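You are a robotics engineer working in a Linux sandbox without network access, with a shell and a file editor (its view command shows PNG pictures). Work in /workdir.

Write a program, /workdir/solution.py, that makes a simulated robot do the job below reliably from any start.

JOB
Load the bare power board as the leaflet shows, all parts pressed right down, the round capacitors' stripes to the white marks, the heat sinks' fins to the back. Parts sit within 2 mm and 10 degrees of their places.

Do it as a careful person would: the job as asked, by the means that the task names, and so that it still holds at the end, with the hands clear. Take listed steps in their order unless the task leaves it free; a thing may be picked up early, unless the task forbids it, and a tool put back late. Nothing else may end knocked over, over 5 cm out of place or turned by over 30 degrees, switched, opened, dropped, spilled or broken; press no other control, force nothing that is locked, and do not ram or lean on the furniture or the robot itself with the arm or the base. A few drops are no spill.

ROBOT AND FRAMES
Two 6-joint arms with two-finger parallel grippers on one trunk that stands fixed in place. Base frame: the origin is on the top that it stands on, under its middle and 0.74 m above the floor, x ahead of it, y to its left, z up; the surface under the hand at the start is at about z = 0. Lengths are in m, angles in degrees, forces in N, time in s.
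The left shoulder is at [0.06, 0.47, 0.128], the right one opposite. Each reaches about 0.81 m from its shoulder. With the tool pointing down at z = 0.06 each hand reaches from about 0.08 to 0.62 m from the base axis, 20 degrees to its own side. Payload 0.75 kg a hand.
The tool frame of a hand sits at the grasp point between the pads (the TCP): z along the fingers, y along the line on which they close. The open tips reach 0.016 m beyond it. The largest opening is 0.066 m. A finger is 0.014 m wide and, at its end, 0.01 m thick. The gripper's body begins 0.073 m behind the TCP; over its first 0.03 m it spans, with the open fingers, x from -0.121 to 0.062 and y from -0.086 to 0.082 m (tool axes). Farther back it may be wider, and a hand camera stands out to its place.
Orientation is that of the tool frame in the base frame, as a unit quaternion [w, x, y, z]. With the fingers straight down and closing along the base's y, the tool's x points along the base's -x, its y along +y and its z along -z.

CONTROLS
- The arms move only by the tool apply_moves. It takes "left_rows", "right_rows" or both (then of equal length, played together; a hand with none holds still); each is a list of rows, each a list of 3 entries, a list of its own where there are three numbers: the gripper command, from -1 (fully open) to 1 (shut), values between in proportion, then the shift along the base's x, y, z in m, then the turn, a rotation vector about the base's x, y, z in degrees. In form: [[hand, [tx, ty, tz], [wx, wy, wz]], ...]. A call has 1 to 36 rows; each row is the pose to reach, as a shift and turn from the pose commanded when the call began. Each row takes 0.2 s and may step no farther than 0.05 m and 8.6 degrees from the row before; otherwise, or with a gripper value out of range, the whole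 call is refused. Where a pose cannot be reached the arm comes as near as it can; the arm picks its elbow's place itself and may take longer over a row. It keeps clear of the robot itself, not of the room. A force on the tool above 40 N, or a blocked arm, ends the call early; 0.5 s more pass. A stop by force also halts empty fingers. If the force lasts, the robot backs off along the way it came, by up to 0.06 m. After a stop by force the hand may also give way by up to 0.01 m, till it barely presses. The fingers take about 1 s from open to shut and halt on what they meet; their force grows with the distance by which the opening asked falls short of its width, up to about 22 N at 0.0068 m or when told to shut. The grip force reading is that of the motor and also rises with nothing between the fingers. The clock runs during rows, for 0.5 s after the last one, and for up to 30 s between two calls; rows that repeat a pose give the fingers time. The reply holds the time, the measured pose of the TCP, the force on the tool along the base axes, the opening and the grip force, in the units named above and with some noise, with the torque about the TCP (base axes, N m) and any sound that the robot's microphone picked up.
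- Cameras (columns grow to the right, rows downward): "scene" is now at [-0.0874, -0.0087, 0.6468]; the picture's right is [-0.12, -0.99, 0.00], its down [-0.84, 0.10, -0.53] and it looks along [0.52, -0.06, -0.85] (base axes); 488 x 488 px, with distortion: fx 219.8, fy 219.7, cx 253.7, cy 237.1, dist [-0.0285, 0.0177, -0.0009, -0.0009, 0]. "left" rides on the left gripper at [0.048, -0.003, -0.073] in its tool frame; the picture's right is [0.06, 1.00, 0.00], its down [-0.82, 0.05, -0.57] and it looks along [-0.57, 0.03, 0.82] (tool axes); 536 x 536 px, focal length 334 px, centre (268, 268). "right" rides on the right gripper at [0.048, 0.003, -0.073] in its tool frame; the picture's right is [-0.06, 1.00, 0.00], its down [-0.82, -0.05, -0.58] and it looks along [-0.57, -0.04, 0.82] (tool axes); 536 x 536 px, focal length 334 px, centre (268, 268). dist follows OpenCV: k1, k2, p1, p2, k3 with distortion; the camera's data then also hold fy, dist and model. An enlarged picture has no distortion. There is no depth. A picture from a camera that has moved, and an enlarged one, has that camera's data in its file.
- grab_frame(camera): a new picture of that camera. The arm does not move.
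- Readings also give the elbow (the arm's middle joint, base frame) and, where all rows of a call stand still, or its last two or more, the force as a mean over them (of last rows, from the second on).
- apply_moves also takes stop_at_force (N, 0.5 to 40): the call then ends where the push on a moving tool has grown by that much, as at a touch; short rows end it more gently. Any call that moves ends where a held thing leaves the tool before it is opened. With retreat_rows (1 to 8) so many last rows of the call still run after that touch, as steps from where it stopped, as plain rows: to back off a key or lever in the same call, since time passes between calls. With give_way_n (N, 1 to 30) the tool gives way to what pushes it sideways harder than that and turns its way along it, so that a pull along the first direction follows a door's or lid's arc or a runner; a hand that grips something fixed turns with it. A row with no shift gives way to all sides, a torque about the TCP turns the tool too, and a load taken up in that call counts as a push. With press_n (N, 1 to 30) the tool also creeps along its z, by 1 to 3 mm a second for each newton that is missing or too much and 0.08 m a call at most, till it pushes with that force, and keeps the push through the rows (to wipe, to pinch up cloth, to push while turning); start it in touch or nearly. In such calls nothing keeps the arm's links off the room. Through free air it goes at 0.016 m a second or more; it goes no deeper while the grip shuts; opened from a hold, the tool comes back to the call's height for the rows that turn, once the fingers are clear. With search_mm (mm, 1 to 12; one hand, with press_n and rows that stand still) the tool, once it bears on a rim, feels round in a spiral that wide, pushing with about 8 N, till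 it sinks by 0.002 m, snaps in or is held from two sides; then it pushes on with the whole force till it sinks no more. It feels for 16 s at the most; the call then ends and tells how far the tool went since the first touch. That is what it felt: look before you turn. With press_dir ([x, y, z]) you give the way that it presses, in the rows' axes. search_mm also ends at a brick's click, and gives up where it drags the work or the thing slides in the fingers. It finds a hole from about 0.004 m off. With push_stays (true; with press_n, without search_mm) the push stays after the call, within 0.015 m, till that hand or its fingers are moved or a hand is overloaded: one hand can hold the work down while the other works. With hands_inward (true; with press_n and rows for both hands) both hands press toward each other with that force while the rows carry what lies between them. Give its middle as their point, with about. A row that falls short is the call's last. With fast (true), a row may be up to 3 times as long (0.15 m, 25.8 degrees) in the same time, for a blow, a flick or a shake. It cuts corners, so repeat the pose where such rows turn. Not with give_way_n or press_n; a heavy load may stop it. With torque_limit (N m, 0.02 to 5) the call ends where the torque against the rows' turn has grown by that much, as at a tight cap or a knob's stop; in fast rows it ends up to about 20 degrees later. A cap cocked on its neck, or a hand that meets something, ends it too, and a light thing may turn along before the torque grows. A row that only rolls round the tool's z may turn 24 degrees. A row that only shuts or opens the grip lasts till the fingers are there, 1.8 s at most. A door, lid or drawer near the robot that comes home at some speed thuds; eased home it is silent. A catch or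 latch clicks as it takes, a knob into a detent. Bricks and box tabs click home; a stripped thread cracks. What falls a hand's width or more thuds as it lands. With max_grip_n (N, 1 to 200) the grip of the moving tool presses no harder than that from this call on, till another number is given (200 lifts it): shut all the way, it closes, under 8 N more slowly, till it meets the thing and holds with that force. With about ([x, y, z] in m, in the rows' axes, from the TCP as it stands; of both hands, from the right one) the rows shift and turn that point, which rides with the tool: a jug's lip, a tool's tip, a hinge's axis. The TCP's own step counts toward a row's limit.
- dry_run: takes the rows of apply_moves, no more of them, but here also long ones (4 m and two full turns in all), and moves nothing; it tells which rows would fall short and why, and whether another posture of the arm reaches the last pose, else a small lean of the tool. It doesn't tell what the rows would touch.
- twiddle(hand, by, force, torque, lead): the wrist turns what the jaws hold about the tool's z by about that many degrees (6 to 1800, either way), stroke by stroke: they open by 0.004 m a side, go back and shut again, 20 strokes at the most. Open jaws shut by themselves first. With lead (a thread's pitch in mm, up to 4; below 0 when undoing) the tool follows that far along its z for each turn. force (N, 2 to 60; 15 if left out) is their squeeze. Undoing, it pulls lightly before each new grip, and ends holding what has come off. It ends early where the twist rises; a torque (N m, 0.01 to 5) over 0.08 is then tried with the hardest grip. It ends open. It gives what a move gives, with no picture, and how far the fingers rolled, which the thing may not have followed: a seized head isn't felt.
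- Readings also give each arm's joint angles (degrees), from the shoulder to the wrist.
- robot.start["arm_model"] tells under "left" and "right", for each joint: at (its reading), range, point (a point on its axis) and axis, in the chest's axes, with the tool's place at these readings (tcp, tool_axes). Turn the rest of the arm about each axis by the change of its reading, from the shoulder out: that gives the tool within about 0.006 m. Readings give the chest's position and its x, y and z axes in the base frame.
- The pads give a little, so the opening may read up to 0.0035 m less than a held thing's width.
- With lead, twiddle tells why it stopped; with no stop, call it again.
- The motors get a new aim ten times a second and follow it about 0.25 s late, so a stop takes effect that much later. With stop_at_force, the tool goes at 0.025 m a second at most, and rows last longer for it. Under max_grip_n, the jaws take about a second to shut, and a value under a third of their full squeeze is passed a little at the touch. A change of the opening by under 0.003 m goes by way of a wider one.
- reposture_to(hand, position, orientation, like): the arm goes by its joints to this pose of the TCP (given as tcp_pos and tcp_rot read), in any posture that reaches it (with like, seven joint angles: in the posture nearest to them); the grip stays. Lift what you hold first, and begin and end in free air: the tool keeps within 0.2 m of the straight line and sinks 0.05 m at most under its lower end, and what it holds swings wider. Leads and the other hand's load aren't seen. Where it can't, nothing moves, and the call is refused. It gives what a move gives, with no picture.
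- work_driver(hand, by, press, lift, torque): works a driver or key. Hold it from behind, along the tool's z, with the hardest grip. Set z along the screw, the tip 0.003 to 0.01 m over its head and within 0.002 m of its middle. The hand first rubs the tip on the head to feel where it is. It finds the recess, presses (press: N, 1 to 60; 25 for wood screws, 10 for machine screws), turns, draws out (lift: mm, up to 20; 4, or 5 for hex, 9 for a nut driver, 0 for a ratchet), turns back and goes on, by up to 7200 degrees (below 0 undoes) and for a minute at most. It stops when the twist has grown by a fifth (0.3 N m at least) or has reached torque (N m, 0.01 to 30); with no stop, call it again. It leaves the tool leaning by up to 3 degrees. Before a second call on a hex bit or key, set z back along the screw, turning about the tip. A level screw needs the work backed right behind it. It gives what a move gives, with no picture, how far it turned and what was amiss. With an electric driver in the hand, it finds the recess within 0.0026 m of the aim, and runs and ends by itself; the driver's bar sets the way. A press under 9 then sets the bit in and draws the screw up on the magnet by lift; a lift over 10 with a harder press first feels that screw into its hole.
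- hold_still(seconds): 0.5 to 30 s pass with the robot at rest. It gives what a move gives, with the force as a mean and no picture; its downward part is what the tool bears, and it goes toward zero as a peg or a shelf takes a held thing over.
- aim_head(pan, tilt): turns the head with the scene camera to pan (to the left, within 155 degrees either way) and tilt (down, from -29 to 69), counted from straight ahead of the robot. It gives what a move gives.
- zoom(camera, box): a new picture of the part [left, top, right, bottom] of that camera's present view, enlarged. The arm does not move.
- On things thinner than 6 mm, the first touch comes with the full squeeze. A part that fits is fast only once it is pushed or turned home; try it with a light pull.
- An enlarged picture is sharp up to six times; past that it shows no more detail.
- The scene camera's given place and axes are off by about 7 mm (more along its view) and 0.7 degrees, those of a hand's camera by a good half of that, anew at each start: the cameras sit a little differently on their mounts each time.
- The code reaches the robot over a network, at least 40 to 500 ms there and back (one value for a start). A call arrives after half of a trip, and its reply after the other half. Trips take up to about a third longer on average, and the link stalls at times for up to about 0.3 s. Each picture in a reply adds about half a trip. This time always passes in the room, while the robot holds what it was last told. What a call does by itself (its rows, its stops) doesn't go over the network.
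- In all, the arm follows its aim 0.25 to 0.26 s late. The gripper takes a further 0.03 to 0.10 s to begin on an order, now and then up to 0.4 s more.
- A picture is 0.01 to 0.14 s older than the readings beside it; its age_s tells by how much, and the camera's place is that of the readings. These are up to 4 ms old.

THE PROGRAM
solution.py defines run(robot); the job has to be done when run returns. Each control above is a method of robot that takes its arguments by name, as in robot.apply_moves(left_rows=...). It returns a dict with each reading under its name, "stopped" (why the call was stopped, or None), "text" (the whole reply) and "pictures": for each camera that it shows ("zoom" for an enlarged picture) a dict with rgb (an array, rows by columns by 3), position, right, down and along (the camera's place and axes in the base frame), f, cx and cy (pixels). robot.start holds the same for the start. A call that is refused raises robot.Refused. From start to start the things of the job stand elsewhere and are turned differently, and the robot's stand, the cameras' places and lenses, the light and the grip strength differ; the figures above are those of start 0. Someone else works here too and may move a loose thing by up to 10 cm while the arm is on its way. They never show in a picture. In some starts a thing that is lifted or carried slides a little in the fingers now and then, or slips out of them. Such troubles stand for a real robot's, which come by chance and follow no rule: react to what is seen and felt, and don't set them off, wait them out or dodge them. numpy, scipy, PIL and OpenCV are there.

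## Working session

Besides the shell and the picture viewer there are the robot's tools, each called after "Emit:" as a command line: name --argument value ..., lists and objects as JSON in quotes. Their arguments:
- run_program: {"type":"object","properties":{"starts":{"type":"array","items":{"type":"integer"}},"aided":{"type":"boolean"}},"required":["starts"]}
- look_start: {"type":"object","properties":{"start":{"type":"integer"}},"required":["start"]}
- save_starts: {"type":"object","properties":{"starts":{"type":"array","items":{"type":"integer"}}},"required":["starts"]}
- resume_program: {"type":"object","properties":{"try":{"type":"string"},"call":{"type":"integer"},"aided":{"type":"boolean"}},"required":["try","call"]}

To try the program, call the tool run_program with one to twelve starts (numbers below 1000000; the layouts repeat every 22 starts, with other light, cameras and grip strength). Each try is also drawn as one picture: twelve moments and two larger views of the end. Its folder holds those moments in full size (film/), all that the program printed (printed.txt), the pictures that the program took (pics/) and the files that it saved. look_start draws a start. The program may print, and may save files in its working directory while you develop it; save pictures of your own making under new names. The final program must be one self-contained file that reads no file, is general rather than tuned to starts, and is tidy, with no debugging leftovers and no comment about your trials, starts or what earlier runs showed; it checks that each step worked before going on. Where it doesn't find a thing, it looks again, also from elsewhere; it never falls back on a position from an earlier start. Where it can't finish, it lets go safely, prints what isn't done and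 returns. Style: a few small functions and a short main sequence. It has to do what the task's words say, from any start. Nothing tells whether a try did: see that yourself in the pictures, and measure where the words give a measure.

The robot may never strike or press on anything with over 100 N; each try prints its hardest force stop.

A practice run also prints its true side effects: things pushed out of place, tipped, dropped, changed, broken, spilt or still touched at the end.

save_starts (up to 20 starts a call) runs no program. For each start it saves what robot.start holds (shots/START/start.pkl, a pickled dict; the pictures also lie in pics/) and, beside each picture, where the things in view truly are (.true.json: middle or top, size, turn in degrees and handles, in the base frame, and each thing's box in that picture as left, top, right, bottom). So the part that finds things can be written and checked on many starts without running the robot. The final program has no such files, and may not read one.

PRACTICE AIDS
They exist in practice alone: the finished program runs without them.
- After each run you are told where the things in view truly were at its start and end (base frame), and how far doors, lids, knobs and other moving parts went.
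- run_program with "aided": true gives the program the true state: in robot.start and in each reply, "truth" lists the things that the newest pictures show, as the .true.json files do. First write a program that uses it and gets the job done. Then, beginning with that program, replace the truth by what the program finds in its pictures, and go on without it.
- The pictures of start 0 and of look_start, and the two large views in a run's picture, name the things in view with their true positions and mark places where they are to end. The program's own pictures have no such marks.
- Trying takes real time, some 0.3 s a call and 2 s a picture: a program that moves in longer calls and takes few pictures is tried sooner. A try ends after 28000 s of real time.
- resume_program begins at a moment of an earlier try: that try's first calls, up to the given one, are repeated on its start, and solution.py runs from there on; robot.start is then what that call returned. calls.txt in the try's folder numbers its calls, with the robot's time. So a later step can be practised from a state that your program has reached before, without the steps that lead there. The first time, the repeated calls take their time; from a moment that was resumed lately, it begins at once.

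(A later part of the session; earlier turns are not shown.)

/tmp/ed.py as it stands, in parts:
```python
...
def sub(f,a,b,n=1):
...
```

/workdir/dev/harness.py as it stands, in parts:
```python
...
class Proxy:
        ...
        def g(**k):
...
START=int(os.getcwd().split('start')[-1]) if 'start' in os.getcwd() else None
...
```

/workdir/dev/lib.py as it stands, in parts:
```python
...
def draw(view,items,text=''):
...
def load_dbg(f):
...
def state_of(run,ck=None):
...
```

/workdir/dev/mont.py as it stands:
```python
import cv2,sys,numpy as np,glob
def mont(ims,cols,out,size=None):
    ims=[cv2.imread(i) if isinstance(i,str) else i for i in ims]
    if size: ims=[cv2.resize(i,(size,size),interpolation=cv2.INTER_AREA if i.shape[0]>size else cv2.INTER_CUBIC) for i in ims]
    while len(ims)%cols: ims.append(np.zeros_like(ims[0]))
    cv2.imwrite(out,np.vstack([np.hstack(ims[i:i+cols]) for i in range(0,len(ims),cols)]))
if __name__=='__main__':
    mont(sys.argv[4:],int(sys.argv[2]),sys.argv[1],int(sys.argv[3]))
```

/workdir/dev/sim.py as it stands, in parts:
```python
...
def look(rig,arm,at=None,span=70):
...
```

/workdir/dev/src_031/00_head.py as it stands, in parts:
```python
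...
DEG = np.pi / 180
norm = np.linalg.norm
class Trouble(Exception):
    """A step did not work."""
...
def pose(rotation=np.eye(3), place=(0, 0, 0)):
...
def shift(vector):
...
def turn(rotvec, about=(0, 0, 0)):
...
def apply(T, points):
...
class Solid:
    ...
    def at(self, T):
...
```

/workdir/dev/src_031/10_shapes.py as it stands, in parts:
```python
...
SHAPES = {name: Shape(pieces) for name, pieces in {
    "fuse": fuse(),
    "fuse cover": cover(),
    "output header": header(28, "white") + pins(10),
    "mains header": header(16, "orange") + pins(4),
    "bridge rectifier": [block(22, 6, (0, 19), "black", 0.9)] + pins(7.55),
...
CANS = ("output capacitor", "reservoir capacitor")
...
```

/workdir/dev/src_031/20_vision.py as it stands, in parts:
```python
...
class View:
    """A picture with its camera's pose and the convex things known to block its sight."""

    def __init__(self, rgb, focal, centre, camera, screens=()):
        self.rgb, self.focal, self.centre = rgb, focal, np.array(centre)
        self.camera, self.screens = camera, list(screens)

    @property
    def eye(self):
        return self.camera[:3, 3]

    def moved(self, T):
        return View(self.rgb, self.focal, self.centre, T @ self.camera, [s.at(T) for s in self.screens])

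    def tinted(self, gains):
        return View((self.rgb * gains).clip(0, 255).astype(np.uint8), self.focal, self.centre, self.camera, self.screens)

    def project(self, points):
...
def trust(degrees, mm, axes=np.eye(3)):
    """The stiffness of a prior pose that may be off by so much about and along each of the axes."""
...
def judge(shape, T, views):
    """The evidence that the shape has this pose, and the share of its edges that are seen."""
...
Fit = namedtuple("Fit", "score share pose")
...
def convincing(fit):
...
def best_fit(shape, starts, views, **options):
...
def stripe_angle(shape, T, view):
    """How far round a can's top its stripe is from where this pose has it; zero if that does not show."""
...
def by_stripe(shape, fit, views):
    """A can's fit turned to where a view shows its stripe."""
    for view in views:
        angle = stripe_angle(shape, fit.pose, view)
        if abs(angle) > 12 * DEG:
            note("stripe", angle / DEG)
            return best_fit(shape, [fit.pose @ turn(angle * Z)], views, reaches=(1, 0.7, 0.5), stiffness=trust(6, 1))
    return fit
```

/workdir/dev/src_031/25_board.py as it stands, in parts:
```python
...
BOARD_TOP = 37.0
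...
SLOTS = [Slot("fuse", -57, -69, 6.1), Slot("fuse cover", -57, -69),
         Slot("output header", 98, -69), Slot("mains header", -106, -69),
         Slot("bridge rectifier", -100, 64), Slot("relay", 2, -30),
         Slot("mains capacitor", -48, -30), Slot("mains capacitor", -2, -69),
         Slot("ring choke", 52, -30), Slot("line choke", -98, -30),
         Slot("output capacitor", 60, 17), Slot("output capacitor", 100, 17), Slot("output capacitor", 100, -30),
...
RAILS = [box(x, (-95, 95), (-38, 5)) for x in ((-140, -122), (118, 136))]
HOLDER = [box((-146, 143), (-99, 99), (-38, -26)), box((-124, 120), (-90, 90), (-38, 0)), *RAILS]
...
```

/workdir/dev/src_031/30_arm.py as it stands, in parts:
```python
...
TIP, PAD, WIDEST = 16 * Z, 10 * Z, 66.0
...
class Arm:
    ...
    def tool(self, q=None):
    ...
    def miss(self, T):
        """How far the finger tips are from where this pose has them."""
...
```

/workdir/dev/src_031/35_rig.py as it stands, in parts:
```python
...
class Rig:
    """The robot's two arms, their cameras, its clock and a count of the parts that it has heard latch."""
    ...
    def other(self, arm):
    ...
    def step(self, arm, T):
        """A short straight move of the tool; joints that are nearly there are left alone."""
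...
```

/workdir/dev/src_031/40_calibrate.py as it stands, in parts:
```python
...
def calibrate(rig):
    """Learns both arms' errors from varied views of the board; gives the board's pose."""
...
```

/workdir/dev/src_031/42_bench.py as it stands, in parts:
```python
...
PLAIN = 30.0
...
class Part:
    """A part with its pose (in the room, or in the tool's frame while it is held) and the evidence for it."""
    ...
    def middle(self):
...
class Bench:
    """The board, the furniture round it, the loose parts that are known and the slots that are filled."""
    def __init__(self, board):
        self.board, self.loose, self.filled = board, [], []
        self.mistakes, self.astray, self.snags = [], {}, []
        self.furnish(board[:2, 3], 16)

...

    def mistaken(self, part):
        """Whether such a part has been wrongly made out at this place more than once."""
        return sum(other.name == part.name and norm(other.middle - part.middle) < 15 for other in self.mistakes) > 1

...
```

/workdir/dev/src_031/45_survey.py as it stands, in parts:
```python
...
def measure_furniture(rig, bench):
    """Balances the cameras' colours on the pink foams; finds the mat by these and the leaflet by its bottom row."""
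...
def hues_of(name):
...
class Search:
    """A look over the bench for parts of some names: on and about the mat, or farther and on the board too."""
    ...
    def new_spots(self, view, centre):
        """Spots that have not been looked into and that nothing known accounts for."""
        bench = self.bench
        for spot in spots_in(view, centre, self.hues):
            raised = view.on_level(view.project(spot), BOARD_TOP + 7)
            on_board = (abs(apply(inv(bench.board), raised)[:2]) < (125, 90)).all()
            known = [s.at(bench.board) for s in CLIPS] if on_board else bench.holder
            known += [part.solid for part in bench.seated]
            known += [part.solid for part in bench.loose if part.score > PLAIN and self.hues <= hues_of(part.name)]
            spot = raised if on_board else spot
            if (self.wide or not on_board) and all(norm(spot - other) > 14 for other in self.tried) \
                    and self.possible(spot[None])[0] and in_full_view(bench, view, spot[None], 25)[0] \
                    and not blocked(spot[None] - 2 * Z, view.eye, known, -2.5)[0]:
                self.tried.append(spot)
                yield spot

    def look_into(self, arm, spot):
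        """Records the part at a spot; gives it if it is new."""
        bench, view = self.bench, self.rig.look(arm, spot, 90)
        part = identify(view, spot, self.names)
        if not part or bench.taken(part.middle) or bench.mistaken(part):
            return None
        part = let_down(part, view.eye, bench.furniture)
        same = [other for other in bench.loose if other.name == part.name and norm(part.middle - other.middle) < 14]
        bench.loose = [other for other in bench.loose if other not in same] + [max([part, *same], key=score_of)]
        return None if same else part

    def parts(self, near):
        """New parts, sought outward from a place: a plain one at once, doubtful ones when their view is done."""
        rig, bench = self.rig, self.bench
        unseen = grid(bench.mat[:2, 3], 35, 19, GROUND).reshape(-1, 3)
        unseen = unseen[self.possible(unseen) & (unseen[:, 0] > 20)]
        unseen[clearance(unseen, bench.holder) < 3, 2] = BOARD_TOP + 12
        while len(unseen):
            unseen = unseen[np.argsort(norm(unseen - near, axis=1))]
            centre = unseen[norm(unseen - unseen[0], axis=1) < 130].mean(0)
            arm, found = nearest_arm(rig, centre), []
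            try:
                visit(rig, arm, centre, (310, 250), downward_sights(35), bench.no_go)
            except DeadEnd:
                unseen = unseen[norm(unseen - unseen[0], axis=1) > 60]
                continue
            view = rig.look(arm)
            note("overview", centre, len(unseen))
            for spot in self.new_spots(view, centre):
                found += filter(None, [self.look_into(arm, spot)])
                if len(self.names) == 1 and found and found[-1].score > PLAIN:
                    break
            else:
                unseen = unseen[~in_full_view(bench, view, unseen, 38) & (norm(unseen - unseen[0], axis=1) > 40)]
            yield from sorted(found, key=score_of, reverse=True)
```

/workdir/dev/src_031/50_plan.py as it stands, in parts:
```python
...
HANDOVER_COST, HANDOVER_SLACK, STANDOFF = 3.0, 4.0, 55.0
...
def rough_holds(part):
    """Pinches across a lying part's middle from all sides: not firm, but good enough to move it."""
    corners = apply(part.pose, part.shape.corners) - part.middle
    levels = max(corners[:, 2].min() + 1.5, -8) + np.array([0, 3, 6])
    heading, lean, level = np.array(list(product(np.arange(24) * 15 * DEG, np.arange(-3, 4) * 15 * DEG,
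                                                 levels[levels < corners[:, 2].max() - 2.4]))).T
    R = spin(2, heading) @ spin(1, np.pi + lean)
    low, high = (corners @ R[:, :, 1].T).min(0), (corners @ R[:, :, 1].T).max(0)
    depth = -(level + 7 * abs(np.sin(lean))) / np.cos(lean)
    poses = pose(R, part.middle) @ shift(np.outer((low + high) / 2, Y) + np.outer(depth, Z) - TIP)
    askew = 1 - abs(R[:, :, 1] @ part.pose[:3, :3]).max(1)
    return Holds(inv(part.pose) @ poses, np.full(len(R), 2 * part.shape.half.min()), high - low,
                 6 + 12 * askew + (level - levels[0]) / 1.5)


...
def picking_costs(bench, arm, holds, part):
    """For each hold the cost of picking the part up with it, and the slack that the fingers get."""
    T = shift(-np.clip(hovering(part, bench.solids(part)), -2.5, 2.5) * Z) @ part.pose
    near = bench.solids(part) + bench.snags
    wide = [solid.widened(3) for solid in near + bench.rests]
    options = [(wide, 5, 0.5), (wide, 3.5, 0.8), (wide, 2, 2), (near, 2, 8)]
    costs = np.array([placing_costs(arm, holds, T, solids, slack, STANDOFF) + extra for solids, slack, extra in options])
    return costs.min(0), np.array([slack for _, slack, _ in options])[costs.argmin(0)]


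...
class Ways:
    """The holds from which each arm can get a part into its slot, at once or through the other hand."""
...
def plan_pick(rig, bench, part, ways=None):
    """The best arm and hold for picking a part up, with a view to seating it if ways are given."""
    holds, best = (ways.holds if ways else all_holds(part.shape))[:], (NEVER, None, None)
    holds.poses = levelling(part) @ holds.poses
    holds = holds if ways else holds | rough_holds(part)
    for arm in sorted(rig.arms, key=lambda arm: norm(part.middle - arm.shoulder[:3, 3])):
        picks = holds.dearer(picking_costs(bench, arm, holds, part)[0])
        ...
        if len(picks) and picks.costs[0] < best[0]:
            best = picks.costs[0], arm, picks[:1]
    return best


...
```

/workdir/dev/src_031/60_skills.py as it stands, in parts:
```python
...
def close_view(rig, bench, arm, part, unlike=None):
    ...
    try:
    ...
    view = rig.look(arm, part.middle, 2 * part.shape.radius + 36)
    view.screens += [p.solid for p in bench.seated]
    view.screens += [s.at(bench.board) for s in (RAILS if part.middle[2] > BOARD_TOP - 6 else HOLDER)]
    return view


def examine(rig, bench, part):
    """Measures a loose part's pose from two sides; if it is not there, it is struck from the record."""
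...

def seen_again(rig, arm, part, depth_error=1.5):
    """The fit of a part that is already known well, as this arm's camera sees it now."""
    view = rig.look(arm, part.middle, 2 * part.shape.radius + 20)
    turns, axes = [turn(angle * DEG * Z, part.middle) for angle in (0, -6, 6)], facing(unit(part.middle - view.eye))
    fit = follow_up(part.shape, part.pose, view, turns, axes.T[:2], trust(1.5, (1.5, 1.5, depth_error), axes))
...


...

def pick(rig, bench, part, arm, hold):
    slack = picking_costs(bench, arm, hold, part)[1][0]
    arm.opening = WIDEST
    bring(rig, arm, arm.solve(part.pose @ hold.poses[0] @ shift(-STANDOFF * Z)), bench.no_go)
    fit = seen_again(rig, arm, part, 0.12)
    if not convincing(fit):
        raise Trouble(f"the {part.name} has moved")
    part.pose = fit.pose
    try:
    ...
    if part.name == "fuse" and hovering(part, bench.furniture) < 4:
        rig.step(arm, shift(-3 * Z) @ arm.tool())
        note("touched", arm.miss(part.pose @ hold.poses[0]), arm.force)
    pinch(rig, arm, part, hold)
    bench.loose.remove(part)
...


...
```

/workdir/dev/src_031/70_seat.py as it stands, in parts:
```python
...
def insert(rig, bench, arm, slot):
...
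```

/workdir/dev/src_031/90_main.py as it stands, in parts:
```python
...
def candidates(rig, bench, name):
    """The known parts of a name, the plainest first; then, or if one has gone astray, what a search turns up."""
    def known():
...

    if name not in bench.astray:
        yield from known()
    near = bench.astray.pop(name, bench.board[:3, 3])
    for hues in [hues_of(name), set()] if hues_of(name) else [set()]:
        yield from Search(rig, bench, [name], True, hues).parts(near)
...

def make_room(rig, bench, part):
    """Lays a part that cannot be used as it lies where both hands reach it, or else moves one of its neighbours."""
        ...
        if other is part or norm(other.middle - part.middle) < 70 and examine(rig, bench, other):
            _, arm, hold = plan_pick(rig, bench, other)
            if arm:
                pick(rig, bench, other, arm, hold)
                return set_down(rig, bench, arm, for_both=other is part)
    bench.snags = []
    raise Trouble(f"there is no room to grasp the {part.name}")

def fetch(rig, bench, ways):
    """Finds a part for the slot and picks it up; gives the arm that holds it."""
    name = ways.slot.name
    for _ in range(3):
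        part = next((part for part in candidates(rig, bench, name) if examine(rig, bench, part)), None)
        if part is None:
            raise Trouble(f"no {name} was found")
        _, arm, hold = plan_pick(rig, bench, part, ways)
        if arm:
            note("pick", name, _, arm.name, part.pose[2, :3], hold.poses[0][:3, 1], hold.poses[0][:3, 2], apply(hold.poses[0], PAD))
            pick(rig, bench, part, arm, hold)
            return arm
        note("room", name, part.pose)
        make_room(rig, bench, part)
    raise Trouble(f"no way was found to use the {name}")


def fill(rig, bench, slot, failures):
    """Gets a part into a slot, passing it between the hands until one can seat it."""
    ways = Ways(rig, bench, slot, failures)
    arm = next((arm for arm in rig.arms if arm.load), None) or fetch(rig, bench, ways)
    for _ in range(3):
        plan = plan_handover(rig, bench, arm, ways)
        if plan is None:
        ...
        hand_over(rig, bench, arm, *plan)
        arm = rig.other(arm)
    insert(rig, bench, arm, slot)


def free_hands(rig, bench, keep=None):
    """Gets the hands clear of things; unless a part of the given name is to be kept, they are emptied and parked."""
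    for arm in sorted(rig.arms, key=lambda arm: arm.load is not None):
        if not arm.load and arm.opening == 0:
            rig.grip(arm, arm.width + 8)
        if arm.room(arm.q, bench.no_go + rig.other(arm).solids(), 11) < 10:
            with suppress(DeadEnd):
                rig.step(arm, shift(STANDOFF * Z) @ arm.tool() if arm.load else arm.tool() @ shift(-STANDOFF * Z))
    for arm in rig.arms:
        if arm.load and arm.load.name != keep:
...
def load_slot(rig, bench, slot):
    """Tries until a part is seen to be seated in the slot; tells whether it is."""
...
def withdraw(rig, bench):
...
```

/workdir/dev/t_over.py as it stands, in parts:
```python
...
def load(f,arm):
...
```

View /tmp/m.png

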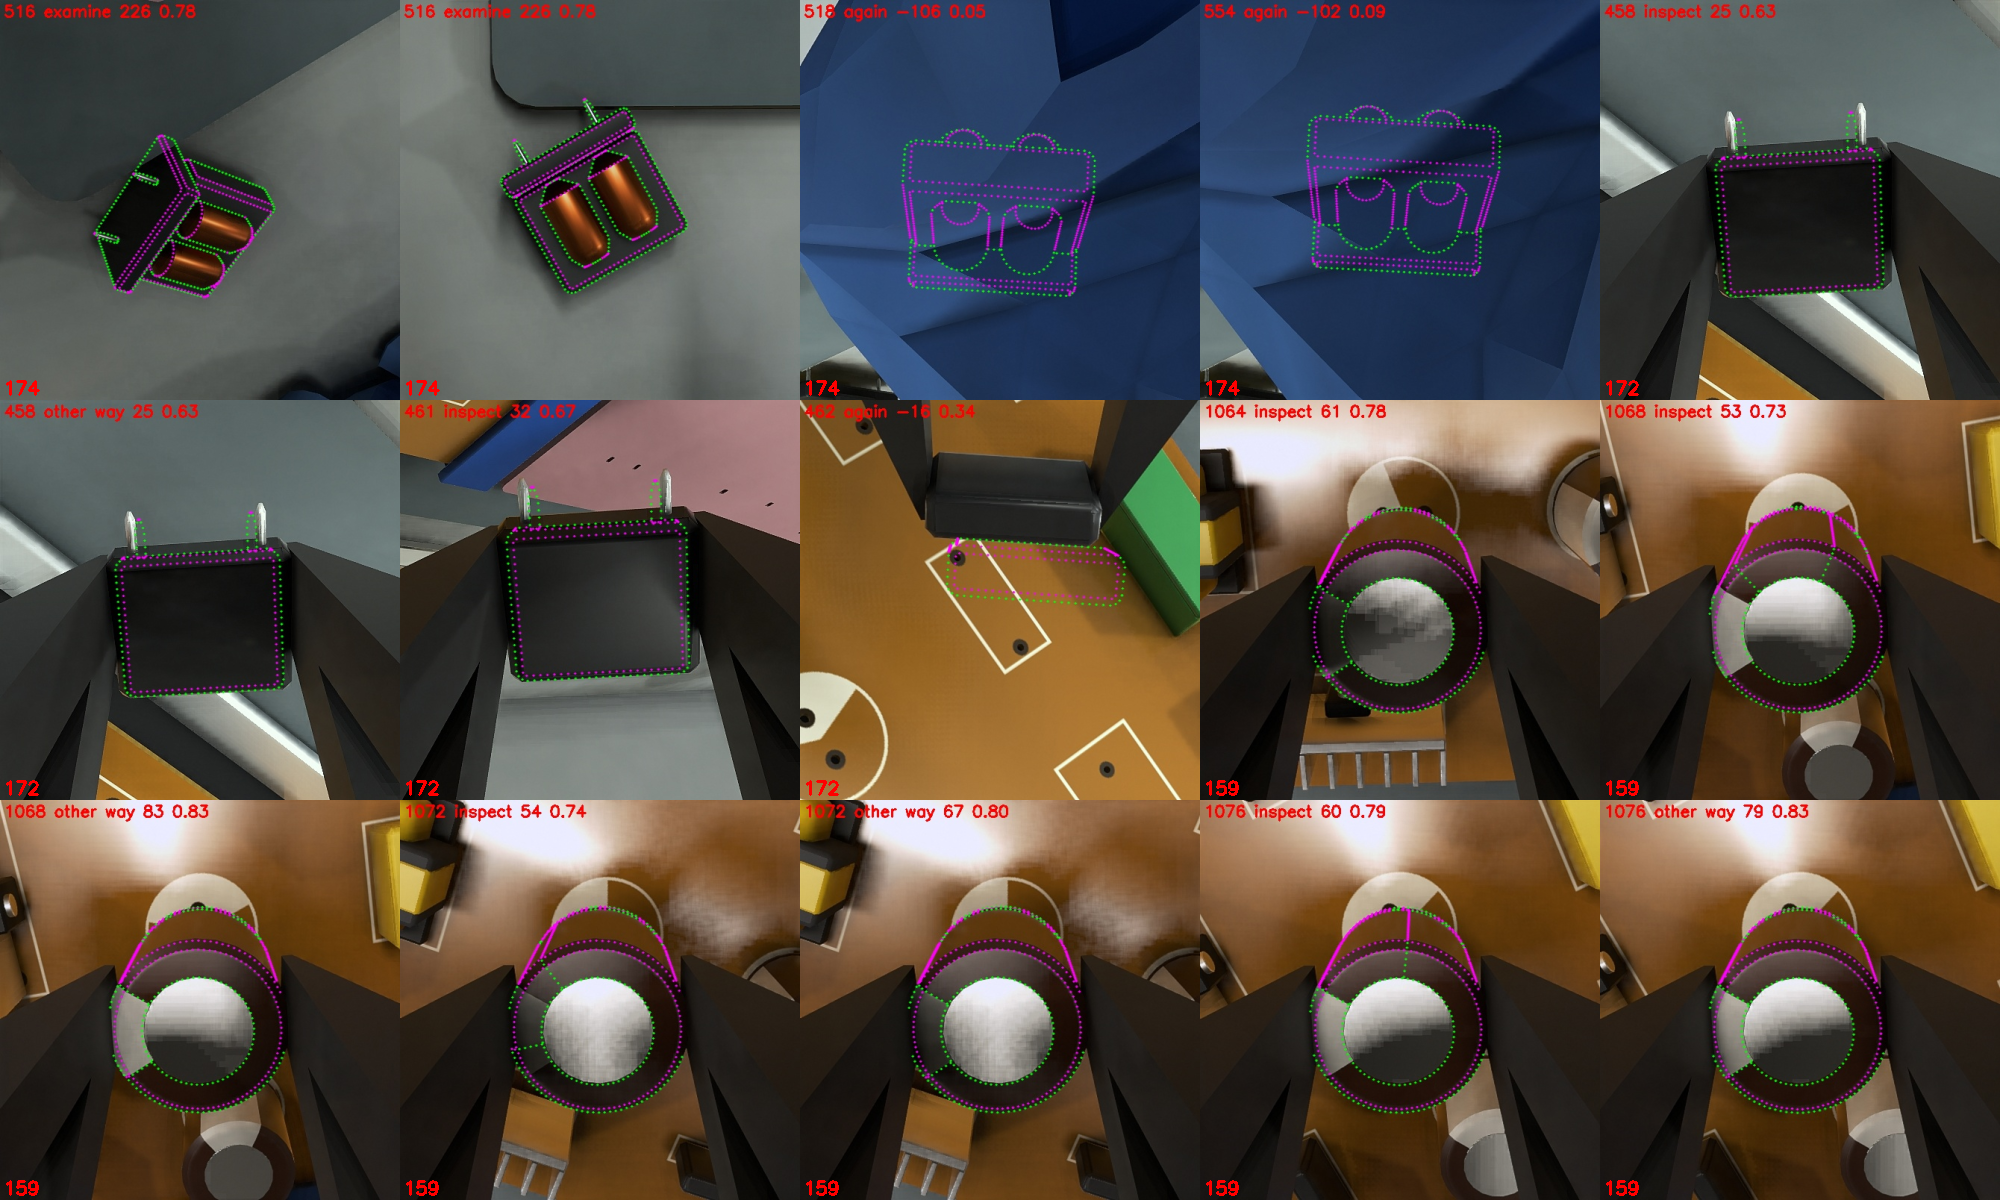

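```bash
cd /workdir/dev; cat > t31.py <<'E'
from lib import *
note=lambda *a:None
import lib; lib.note=note
out=[]
for f in sorted(glob.glob('/workdir/runs/0[23][0-9]_*/dbg/*.pkl')):
    if int(f.split('/')[3][:3])<24 or not any(k in f for k in ('inspect','other way','examine','first')): continue
    name=pickle.load(open(f,'rb'))[0]
    if name not in CANS: continue
    name,T0,T1,v=load_dbg(f); sh=SHAPES[name]
    a=stripe_angle(sh,T1,v)
    if abs(a)>12*DEG:
        fit=Fit(*judge(sh,T1,[v]),T1); g=by_stripe(sh,fit,[v])
        if fit.share<.5: continue
        print(f[14:],name,'%.0f: %.0f %.2f -> %.0f %.2f'%(a/DEG,*fit[:2],*g[:2]),flush=True)
        out.append(cv2.resize(draw(v,[(sh,g.pose)],'%.0f %.0f>%.0f'%(a/DEG,fit.score,g.score)),(260,260),interpolation=cv2.INTER_AREA))
out+=[out[0]*0]*(-len(out)%7); cv2.imwrite('/tmp/m.png',np.vstack([np.hstack(out[i:i+7]) for i in range(0,len(out),7)]))
E
time python3 t31.py
```

```text
025_start13/dbg/0196_inspect.pkl output capacitor 12: 50 0.84 -> 46 0.81
025_start16/dbg/0365_inspect.pkl reservoir capacitor 12: 38 0.69 -> 34 0.70
025_start17/dbg/0357_inspect.pkl reservoir capacitor 126: 53 0.73 -> 46 0.77
025_start2/dbg/0201_inspect.pkl output capacitor 14: 53 0.86 -> 34 0.77
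025_start2/dbg/0202_inspect.pkl output capacitor -13: 36 0.78 -> 56 0.87
025_start2/dbg/0203_inspect.pkl output capacitor 13: 53 0.88 -> 34 0.77
025_start9/dbg/0238_inspect.pkl output capacitor -22: 62 0.86 -> 45 0.75
025_start9/dbg/0239_inspect.pkl output capacitor 15: 46 0.77 -> 62 0.86
027_start0/dbg/0245_inspect.pkl reservoir capacitor 141: 70 0.77 -> 103 0.85
027_start1/dbg/0169_inspect.pkl output capacitor 14: 49 0.84 -> 50 0.83
027_start1/dbg/0170_inspect.pkl output capacitor -14: 49 0.84 -> 49 0.87
027_start12/dbg/0209_inspect.pkl output capacitor -17: 49 0.82 -> 44 0.79
027_start12/dbg/0212_inspect.pkl output capacitor 17: 34 0.83 -> 38 0.84
027_start24/dbg/0482_inspect.pkl output capacitor 12: 56 0.86 -> 39 0.77
027_start24/dbg/0588_inspect.pkl reservoir capacitor 141: 47 0.71 -> 78 0.81
027_start24/dbg/0589_other way.pkl reservoir capacitor -38: 80 0.80 -> 78 0.81
027_start26/dbg/0487_inspect.pkl output capacitor 21: 53 0.86 -> 43 0.81
027_start26/dbg/0488_inspect.pkl output capacitor -18: 46 0.82 -> 55 0.86
027_start26/dbg/0558_inspect.pkl reservoir capacitor 173: 54 0.72 -> 75 0.78
027_start7/dbg/0151_inspect.pkl output capacitor -40: 38 0.82 -> 32 0.79
027_start7/dbg/0152_inspect.pkl output capacitor 38: 38 0.84 -> 47 0.89
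031_start156/dbg/0250_inspect.pkl reservoir capacitor 135: 55 0.74 -> 95 0.86
031_start156/dbg/0251_other way.pkl reservoir capacitor -46: 86 0.84 -> 95 0.86
031_start159/dbg/0257_inspect.pkl reservoir capacitor -82: 59 0.77 -> 34 0.69
031_start159/dbg/0258_inspect.pkl reservoir capacitor 59: 50 0.72 -> 65 0.76
031_start159/dbg/0259_other way.pkl reservoir capacitor -21: 80 0.82 -> 65 0.75
031_start159/dbg/0260_inspect.pkl reservoir capacitor -46: 52 0.74 -> 49 0.76
031_start159/dbg/0261_other way.pkl reservoir capacitor -68: 65 0.80 -> 48 0.75
031_start159/dbg/0262_inspect.pkl reservoir capacitor 41: 57 0.78 -> 61 0.75
031_start159/dbg/0263_other way.pkl reservoir capacitor -24: 76 0.82 -> 60 0.76
031_start159/dbg/0264_inspect.pkl reservoir capacitor -37: 50 0.74 -> 50 0.76
031_start159/dbg/0265_other way.pkl reservoir capacitor -64: 63 0.81 -> 50 0.76
031_start159/dbg/0266_inspect.pkl reservoir capacitor 41: 58 0.78 -> 62 0.76
031_start159/dbg/0267_other way.pkl reservoir capacitor -25: 73 0.80 -> 61 0.75
031_start169/dbg/0183_inspect.pkl output capacitor -16: 52 0.82 -> 46 0.76
031_start169/dbg/0184_inspect.pkl output capacitor 16: 46 0.78 -> 51 0.82
031_start169/dbg/0208_inspect.pkl output capacitor -33: 64 0.86 -> 37 0.74
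031_start169/dbg/0209_inspect.pkl output capacitor 34: 38 0.74 -> 64 0.86
031_start171/dbg/0189_inspect.pkl output capacitor 20: 51 0.80 -> 59 0.84
031_start174/dbg/0251_inspect.pkl reservoir capacitor -15: 79 0.80 -> 74 0.77
real	0m18.298s
user	0m12.368s
sys	0m1.067s
```

View /tmp/m.png

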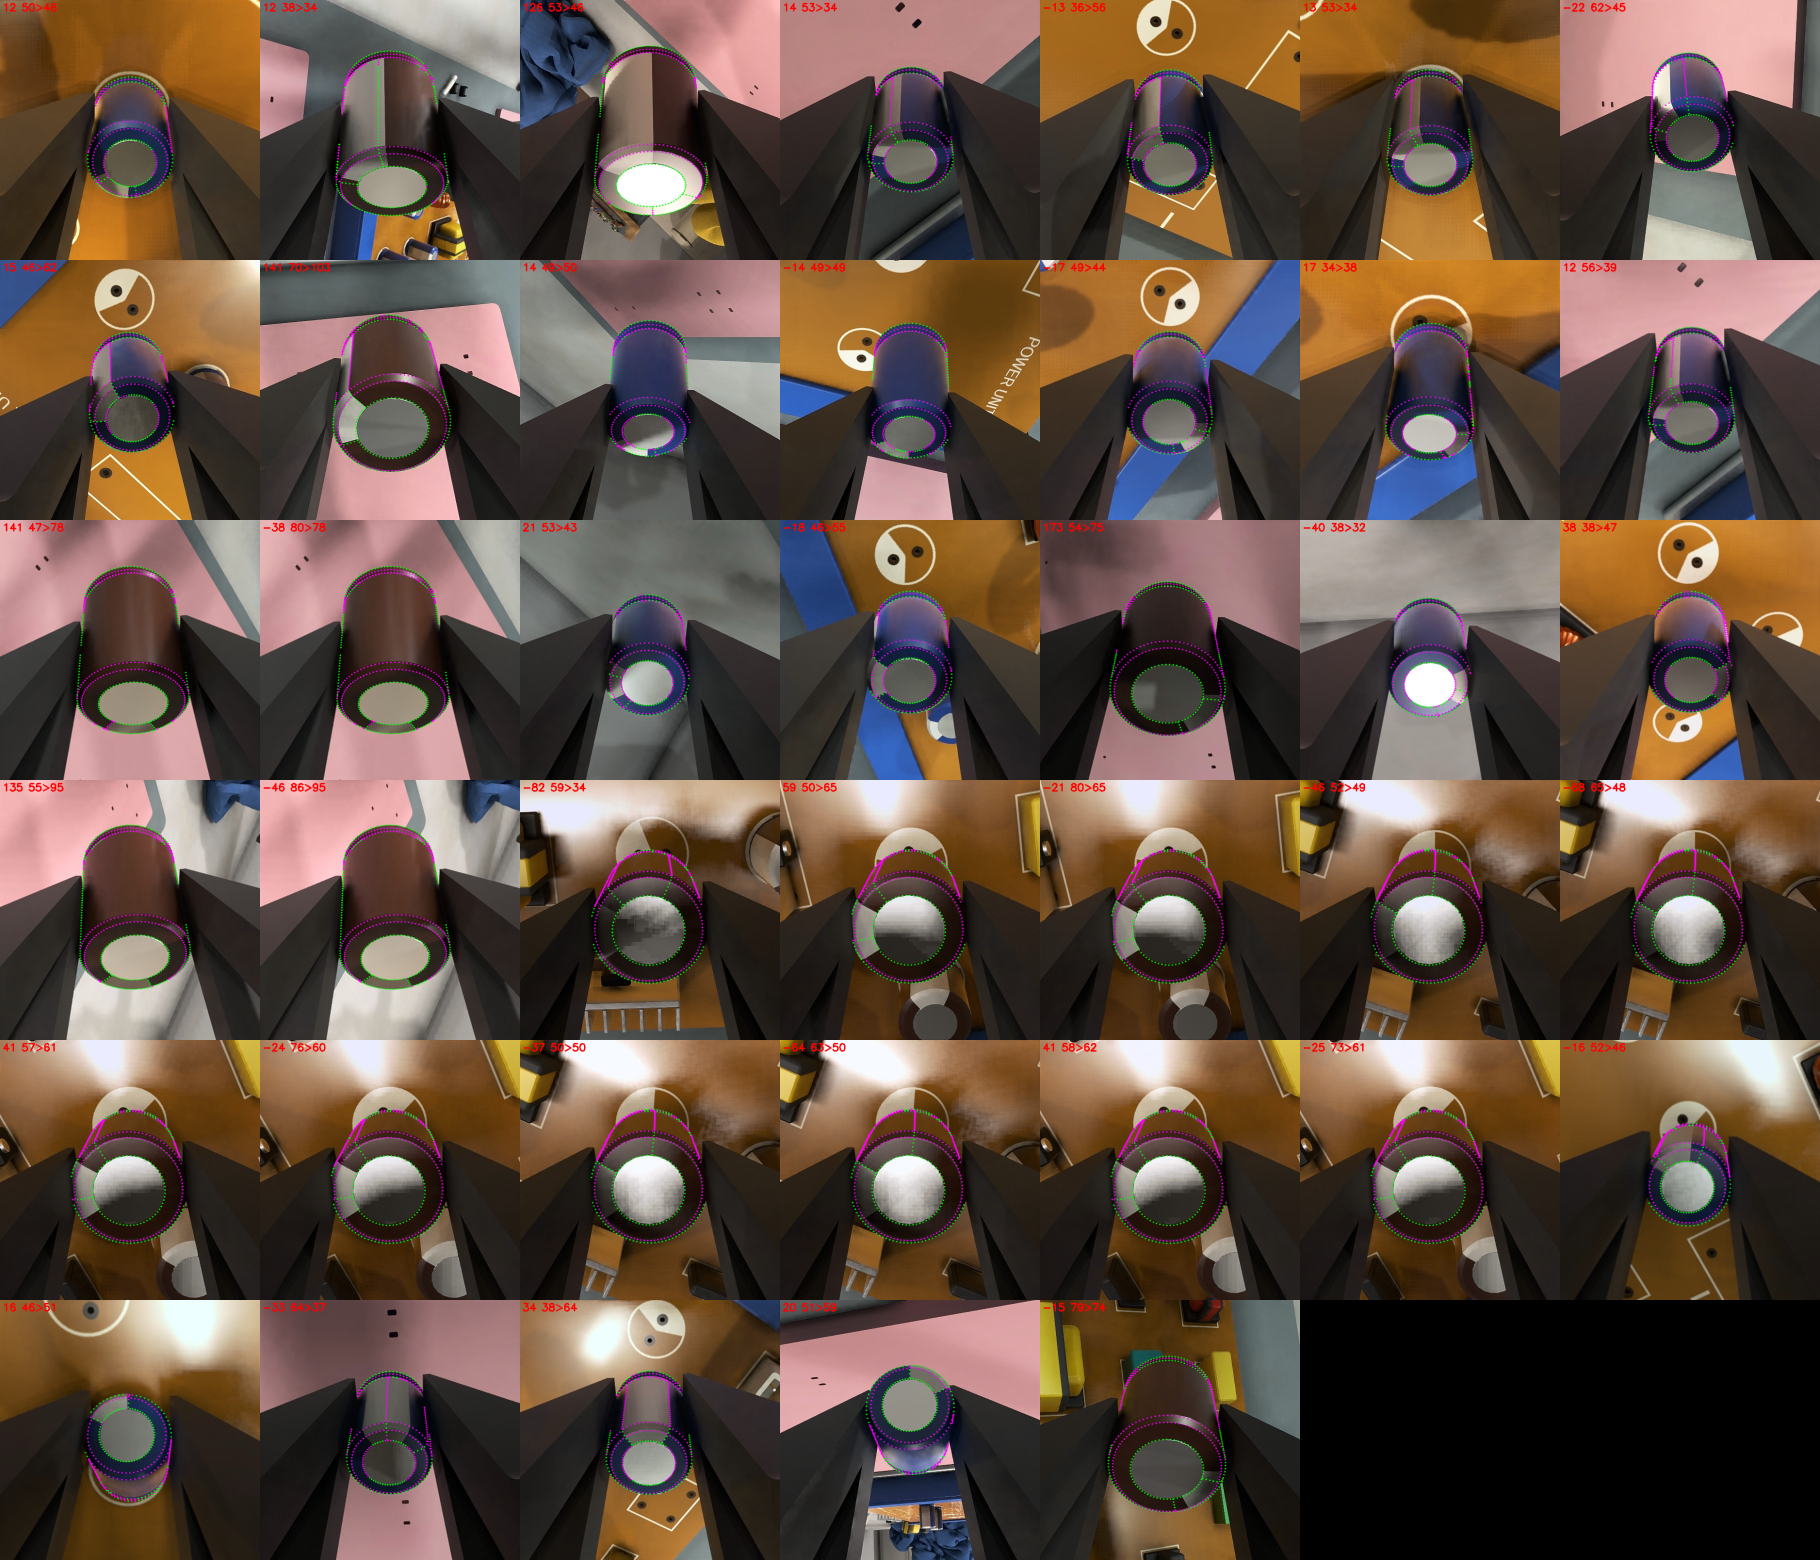

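```bash
cd /workdir; cat > /tmp/e1.py <<'E'
import sys; sys.path.insert(0,'/tmp')
from ed import sub
sub('20_vision.py','''    """A can's fit turned to where a view shows its stripe."""
    for view in views:
        angle = stripe_angle(shape, fit.pose, view)
        if abs(angle) > 12 * DEG:
            note("stripe", angle / DEG)
            return best_fit(shape, [fit.pose @ turn(angle * Z)], views, reaches=(1, 0.7, 0.5), stiffness=trust(6, 1))
    return fit
''','''    """A can's fit turned to where a view shows its stripe, unless that is only a sheen and fits worse."""
    for view in views:
        angle = stripe_angle(shape, fit.pose, view)
        if abs(angle) > 12 * DEG:
            turned = best_fit(shape, [fit.pose @ turn(angle * Z)], views, reaches=(1, 0.7, 0.5), stiffness=trust(6, 1))
            note("stripe", angle / DEG, fit.score, turned.score)
            if turned.score > fit.score - 3:
                return turned
    return fit
''')
sub('42_bench.py','''        self.mistakes, self.astray, self.snags = [], {}, []
''','''        self.mistakes, self.astray, self.snags, self.approaches = [], {}, [], []
''')
sub('42_bench.py','''    def mistaken(self, part):
''','''    def doubt_all(self):
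        """Lets the next search look again into every place, whatever was made out there before."""
        self.mistakes = []
        for part in self.loose:
            part.score = min(part.score, PLAIN)

    def mistaken(self, part):
''')
sub('42_bench.py','''    @property
    def no_go(self):
''','''    def screens(self, part):
        """What may hide some of a loose part."""
        holder = RAILS if part.middle[2] > BOARD_TOP - 6 else HOLDER
        return [other.solid for other in self.seated] + [s.at(self.board) for s in holder]

    @property
    def no_go(self):
''')
sub('45_survey.py','''            known += [part.solid for part in bench.loose if part.score > PLAIN and self.hues <= hues_of(part.name)]
''','''            known += [part.solid for part in bench.loose if part.score > PLAIN and (part.name in self.names or not self.hues)]
''')
sub('45_survey.py','''        """Records the part at a spot; gives it if it is new."""
''','''        """The part at a spot, if there is one; the first look over the bench also records it."""
''')
sub('45_survey.py','''        same = [other for other in bench.loose if other.name == part.name and norm(part.middle - other.middle) < 14]
        bench.loose = [other for other in bench.loose if other not in same] + [max([part, *same], key=score_of)]
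        return None if same else part
''','''        if not self.wide:
            same = [other for other in bench.loose if other.name == part.name and norm(part.middle - other.middle) < 14]
            bench.loose = [other for other in bench.loose if other not in same] + [max([part, *same], key=score_of)]
        return part
''')
sub('45_survey.py','''        """New parts, sought outward''','''        """Parts, sought outward''')
sub('50_plan.py','''    """Pinches across a lying part's middle from all sides: not firm, but good enough to move it."""
''','''    """Pinches on or beside a lying part's middle from all sides: not firm, but good enough to move it."""
''')
sub('50_plan.py','''    heading, lean, level = np.array(list(product(np.arange(24) * 15 * DEG, np.arange(-3, 4) * 15 * DEG,
                                                 levels[levels < corners[:, 2].max() - 2.4]))).T
''','''    heading, lean, aside, level = np.array(list(product(np.arange(24) * 15 * DEG, np.arange(-3, 4) * 15 * DEG, (-5, 0, 5),
                                                        levels[levels < corners[:, 2].max() - 2.4]))).T
''')
sub('50_plan.py','''    depth = -(level + 7 * abs(np.sin(lean))) / np.cos(lean)
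    poses = pose(R, part.middle) @ shift(np.outer((low + high) / 2, Y) + np.outer(depth, Z) - TIP)
''','''    depth = (aside * np.sin(lean) - 7 * abs(np.sin(lean)) - level) / np.cos(lean)
    poses = pose(R, part.middle) @ shift(np.c_[aside, (low + high) / 2, depth] - TIP)
''')
sub('50_plan.py','''                 6 + 12 * askew + (level - levels[0]) / 1.5)
''','''                 6 + 12 * askew + (level - levels[0]) / 1.5 + abs(aside) / 4 + 2 * (1 - depth).clip(0))
''')
sub('50_plan.py','''    """For each hold the cost of picking the part up with it, and the slack that the fingers get."""
''','''    """For each hold the cost of picking the part up with it, failed approaches being shunned, and the fingers' slack."""
''')
sub('50_plan.py','''    return costs.min(0), np.array([slack for _, slack, _ in options])[costs.argmin(0)]
''','''    eyes = apply(part.pose @ holds.poses, arm.mount[:3, 3] - STANDOFF * Z)
    failed = sum(4 * np.exp(-(norm(eyes - eye, axis=1) / 45) ** 2) for eye in bench.approaches)
    return costs.min(0) + failed, np.array([slack for _, slack, _ in options])[costs.argmin(0)]
''')
sub('60_skills.py','''    view.screens += [p.solid for p in bench.seated]
    view.screens += [s.at(bench.board) for s in (RAILS if part.middle[2] > BOARD_TOP - 6 else HOLDER)]
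''','''    view.screens += bench.screens(part)
''')
sub('60_skills.py','''def seen_again(rig, arm, part, depth_error=1.5):
    """The fit of a part that is already known well, as this arm's camera sees it now."""
    view = rig.look(arm, part.middle, 2 * part.shape.radius + 20)
''','''def seen_again(rig, arm, part, depth_error=1.5, screens=()):
    """The fit of a part that is already known well, as this arm's camera sees it now."""
    view = rig.look(arm, part.middle, 2 * part.shape.radius + 20)
    view.screens += screens
''')
sub('60_skills.py','''def pick(rig, bench, part, arm, hold):
''','''def touch_down(rig, arm):
    """Lowers the open fingers until they are felt to stand on the ground."""
    for limit in (12, 7, 7):
        if arm.force[2] < limit:
            rig.step(arm, shift(-2.5 * Z) @ arm.tool())
            note("touched", arm.tool()[:3, 3], arm.force)


def pick(rig, bench, part, arm, hold):
''')
sub('60_skills.py','''    fit = seen_again(rig, arm, part, 0.12)
    if not convincing(fit):
        raise Trouble(f"the {part.name} has moved")
''','''    bench.approaches.append(apply(arm.tool(), arm.mount[:3, 3]))
    fit = seen_again(rig, arm, part, 0.12, bench.screens(part))
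    if not convincing(fit):
        raise Trouble(f"the {part.name} has moved or is hidden")
''')
sub('60_skills.py','''        rig.step(arm, shift(-3 * Z) @ arm.tool())
        note("touched", arm.miss(part.pose @ hold.poses[0]), arm.force)
''','''        touch_down(rig, arm)
''')
sub('60_skills.py','''    bench.snags = []
    if "pin"''','''    bench.snags, bench.approaches = [], []
    if "pin"''')
sub('90_main.py','''    yield from known()
    bench.mistakes = []
''','''    yield from known()
    bench.doubt_all()
''')
sub('90_main.py','''    """Finds a part for the slot and picks it up; gives the arm that holds it."""
    name = ways.slot.name
    for _ in range(3):
        part = next((part for part in candidates(rig, bench, name) if examine(rig, bench, part)), None)
        if part is None:
            raise Trouble(f"no {name} was found")
        _, arm, hold = plan_pick(rig, bench, part, ways)
        if arm:
            note("pick", name, _, arm.name, part.pose[2, :3], hold.poses[0][:3, 1], hold.poses[0][:3, 2], apply(hold.poses[0], PAD))
            pick(rig, bench, part, arm, hold)
            return arm
        note("room", name, part.pose)
        make_room(rig, bench, part)
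    raise Trouble(f"no way was found to use the {name}")


def fill(rig, bench, slot, failures):
    """Gets a part into a slot, passing it between the hands until one can seat it."""
    ways = Ways(rig, bench, slot, failures)
    arm = next((arm for arm in rig.arms if arm.load), None) or fetch(rig, bench, ways)
    for _ in range(3):
''','''    """Finds a part for the slot and picks it up; gives the arm that holds it, or None if room had to be made."""
    name = ways.slot.name
    part = next((part for part in candidates(rig, bench, name) if examine(rig, bench, part)), None)
    if part is None:
        raise Trouble(f"no {name} was found")
    arm, hold = plan_pick(rig, bench, part, ways)
    if arm:
        note("pick", name, hold.costs[0], arm.name, part.pose[2, :3], hold.poses[0][:3, 1], hold.poses[0][:3, 2], apply(hold.poses[0], PAD))
        pick(rig, bench, part, arm, hold)
    else:
        note("room", name, part.pose, [len(h) for h in ways.seating.values()])
        make_room(rig, bench, part)
    return arm


def pass_on(rig, bench, arm, ways):
    """Passes a load between the hands until one can seat it; gives that arm."""
    for _ in range(3):
''')
sub('90_main.py','''        arm = rig.other(arm)
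    insert(rig, bench, arm, slot)
''','''        arm = rig.other(arm)
    return arm


def fill(rig, bench, slot, failures):
    """Gets a part into a slot."""
    for _ in range(3):
        ways = Ways(rig, bench, slot, failures)
        arm = next((arm for arm in rig.arms if arm.load), None) or fetch(rig, bench, ways)
        if arm:
            return insert(rig, bench, pass_on(rig, bench, arm, ways), slot)
    raise Trouble(f"no way was found to use the {slot.name}")
''')
sub('90_main.py','''            _, arm, hold = plan_pick(rig, bench, other)
''','''            arm, hold = plan_pick(rig, bench, other)
''')
sub('50_plan.py','''            best = picks.costs[0], arm, picks[:1]
    return best
''','''            best = picks.costs[0], arm, picks[:1]
    return best[1:]
''')
E
python3 /tmp/e1.py; grep -n "plan_pick" dev/sim.py dev/fake.py; cd dev; cat > t32.py <<'E'
from lib import *
rig,b=state_of('031_start170',115)
part=max([p for p in b.loose if p.name=='fuse'],key=score_of); print(part.middle,part.pose[:3,0])
for k in range(6):
    t=time.time(); arm,h=plan_pick(rig,b,part); T=part.pose@h.poses[0]
    eye=apply(T,arm.mount[:3,3]-STANDOFF*Z)
    print(arm.name,h.costs,'x',T[:3,0],'z',T[:3,2],'tip',apply(T,TIP)-part.middle,'eye',eye-part.middle,picking_costs(b,arm,h,part)[1],'%.1f'%(time.time()-t))
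    b.approaches.append(eye)
E
python3 t32.py
```

```text
[375.02 190.48  10.17] [ 1.    0.02 -0.05]
left [14.34] x [ 0.   -0.87 -0.5 ] z [ 0.    0.5  -0.87] tip [-0.   -0.6   1.04] eye [  -1.52 -124.59  104.91] [5.] 2.2
left [16.25] x [-0.  1.  0.] z [ 0. -0. -1.] tip [ 0.   -5.   -2.46] eye [  1.52  50.44 149.49] [2.] 0.4
left [16.69] x [ 0. -1. -0.] z [ 0. -0. -1.] tip [ 0.   -5.   -2.46] eye [ -1.52 -60.44 149.49] [2.] 0.4
left [18.5] x [-0.    0.97 -0.26] z [ 0.   -0.26 -0.97] tip [ 0.   -5.35 -0.65] eye [  1.52  87.53 131.77] [2.] 0.4
left [18.54] x [ 0.   -0.87 -0.5 ] z [ 0.    0.5  -0.87] tip [-0.   -0.6   1.04] eye [  -1.52 -124.59  104.91] [5.] 0.4
left [18.9] x [ 0.   -0.97  0.26] z [ 0.   -0.26 -0.97] tip [ 0.   -5.35 -0.65] eye [ -1.52 -19.57 160.47] [2.] 0.4
```

```bash
cd /workdir; sed -i 's/+ 2 \* (1 - depth).clip(0))/+ 3 * (1 - depth).clip(0))/' src/50_plan.py; (cd dev; python3 t32.py | cut -c1-120); cat > dev/exp16.py <<'E'
def run(robot):
    rig=RIG[0]=Rig(robot)
    bench=Bench(calibrate(rig)); measure_furniture(rig,bench)
    jobs={2:[('fuse',(506,99,10))],16:[('fuse',(375,190,10))],13:[('fuse',(434,167,10))],20:[('line choke',(485,588,11))],21:[('main transformer',None)]}[START%22]
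    for name,at in jobs:
        if at: bench.loose.append(Part(name,shift(at)@shift(-SHAPES[name].middle)))
    if START%22==21:
        bench.loose.append(Part('mains capacitor',shift((528,473,23))@shift(-SHAPES['mains capacitor'].middle),37))
    else: Search.parts=lambda s,near: []
    for name,at in jobs:
        slot=next(s for s in SLOTS if s.name==name)
        t=robot.t; ok=load_slot(rig,bench,slot); print('RESULT',name,ok,'%.0f %.0f'%(robot.t,robot.t-t))
    withdraw(rig,bench)
TRIES,PATIENCE=5,200
E
python3 dev/build.py dev/exp16.py dev/harness.py
```

```text
[375.02 190.48  10.17] [ 1.    0.02 -0.05]
left [16.25] x [-0.  1.  0.] z [ 0. -0. -1.] tip [ 0.   -5.   -2.46] eye [  1.52  50.44 149.49] [2.] 2.2
left [16.49] x [ 0. -1. -0.] z [ 0. -0. -1.] tip [ 0.   -5.   -2.46] eye [ -1.52 -60.44 149.49] [2.] 0.4
left [16.73] x [ 0.   -0.87 -0.5 ] z [ 0.    0.5  -0.87] tip [-0.   -0.6   1.04] eye [  -1.52 -124.59  104.91] [5.] 0.4
left [18.5] x [-0.    0.97 -0.26] z [ 0.   -0.26 -0.97] tip [ 0.   -5.35 -0.65] eye [  1.52  87.53 131.77] [2.] 0.4
left [18.9] x [ 0.   -0.97  0.26] z [ 0.   -0.26 -0.97] tip [ 0.   -5.35 -0.65] eye [ -1.52 -19.57 160.47] [2.] 0.4
left [20.63] x [-0.    0.87 -0.5 ] z [ 0.   -0.5  -0.87] tip [ 0.   -5.17  1.04] eye [  1.52 118.81 104.91] [2.] 0.4
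2529 lines
```

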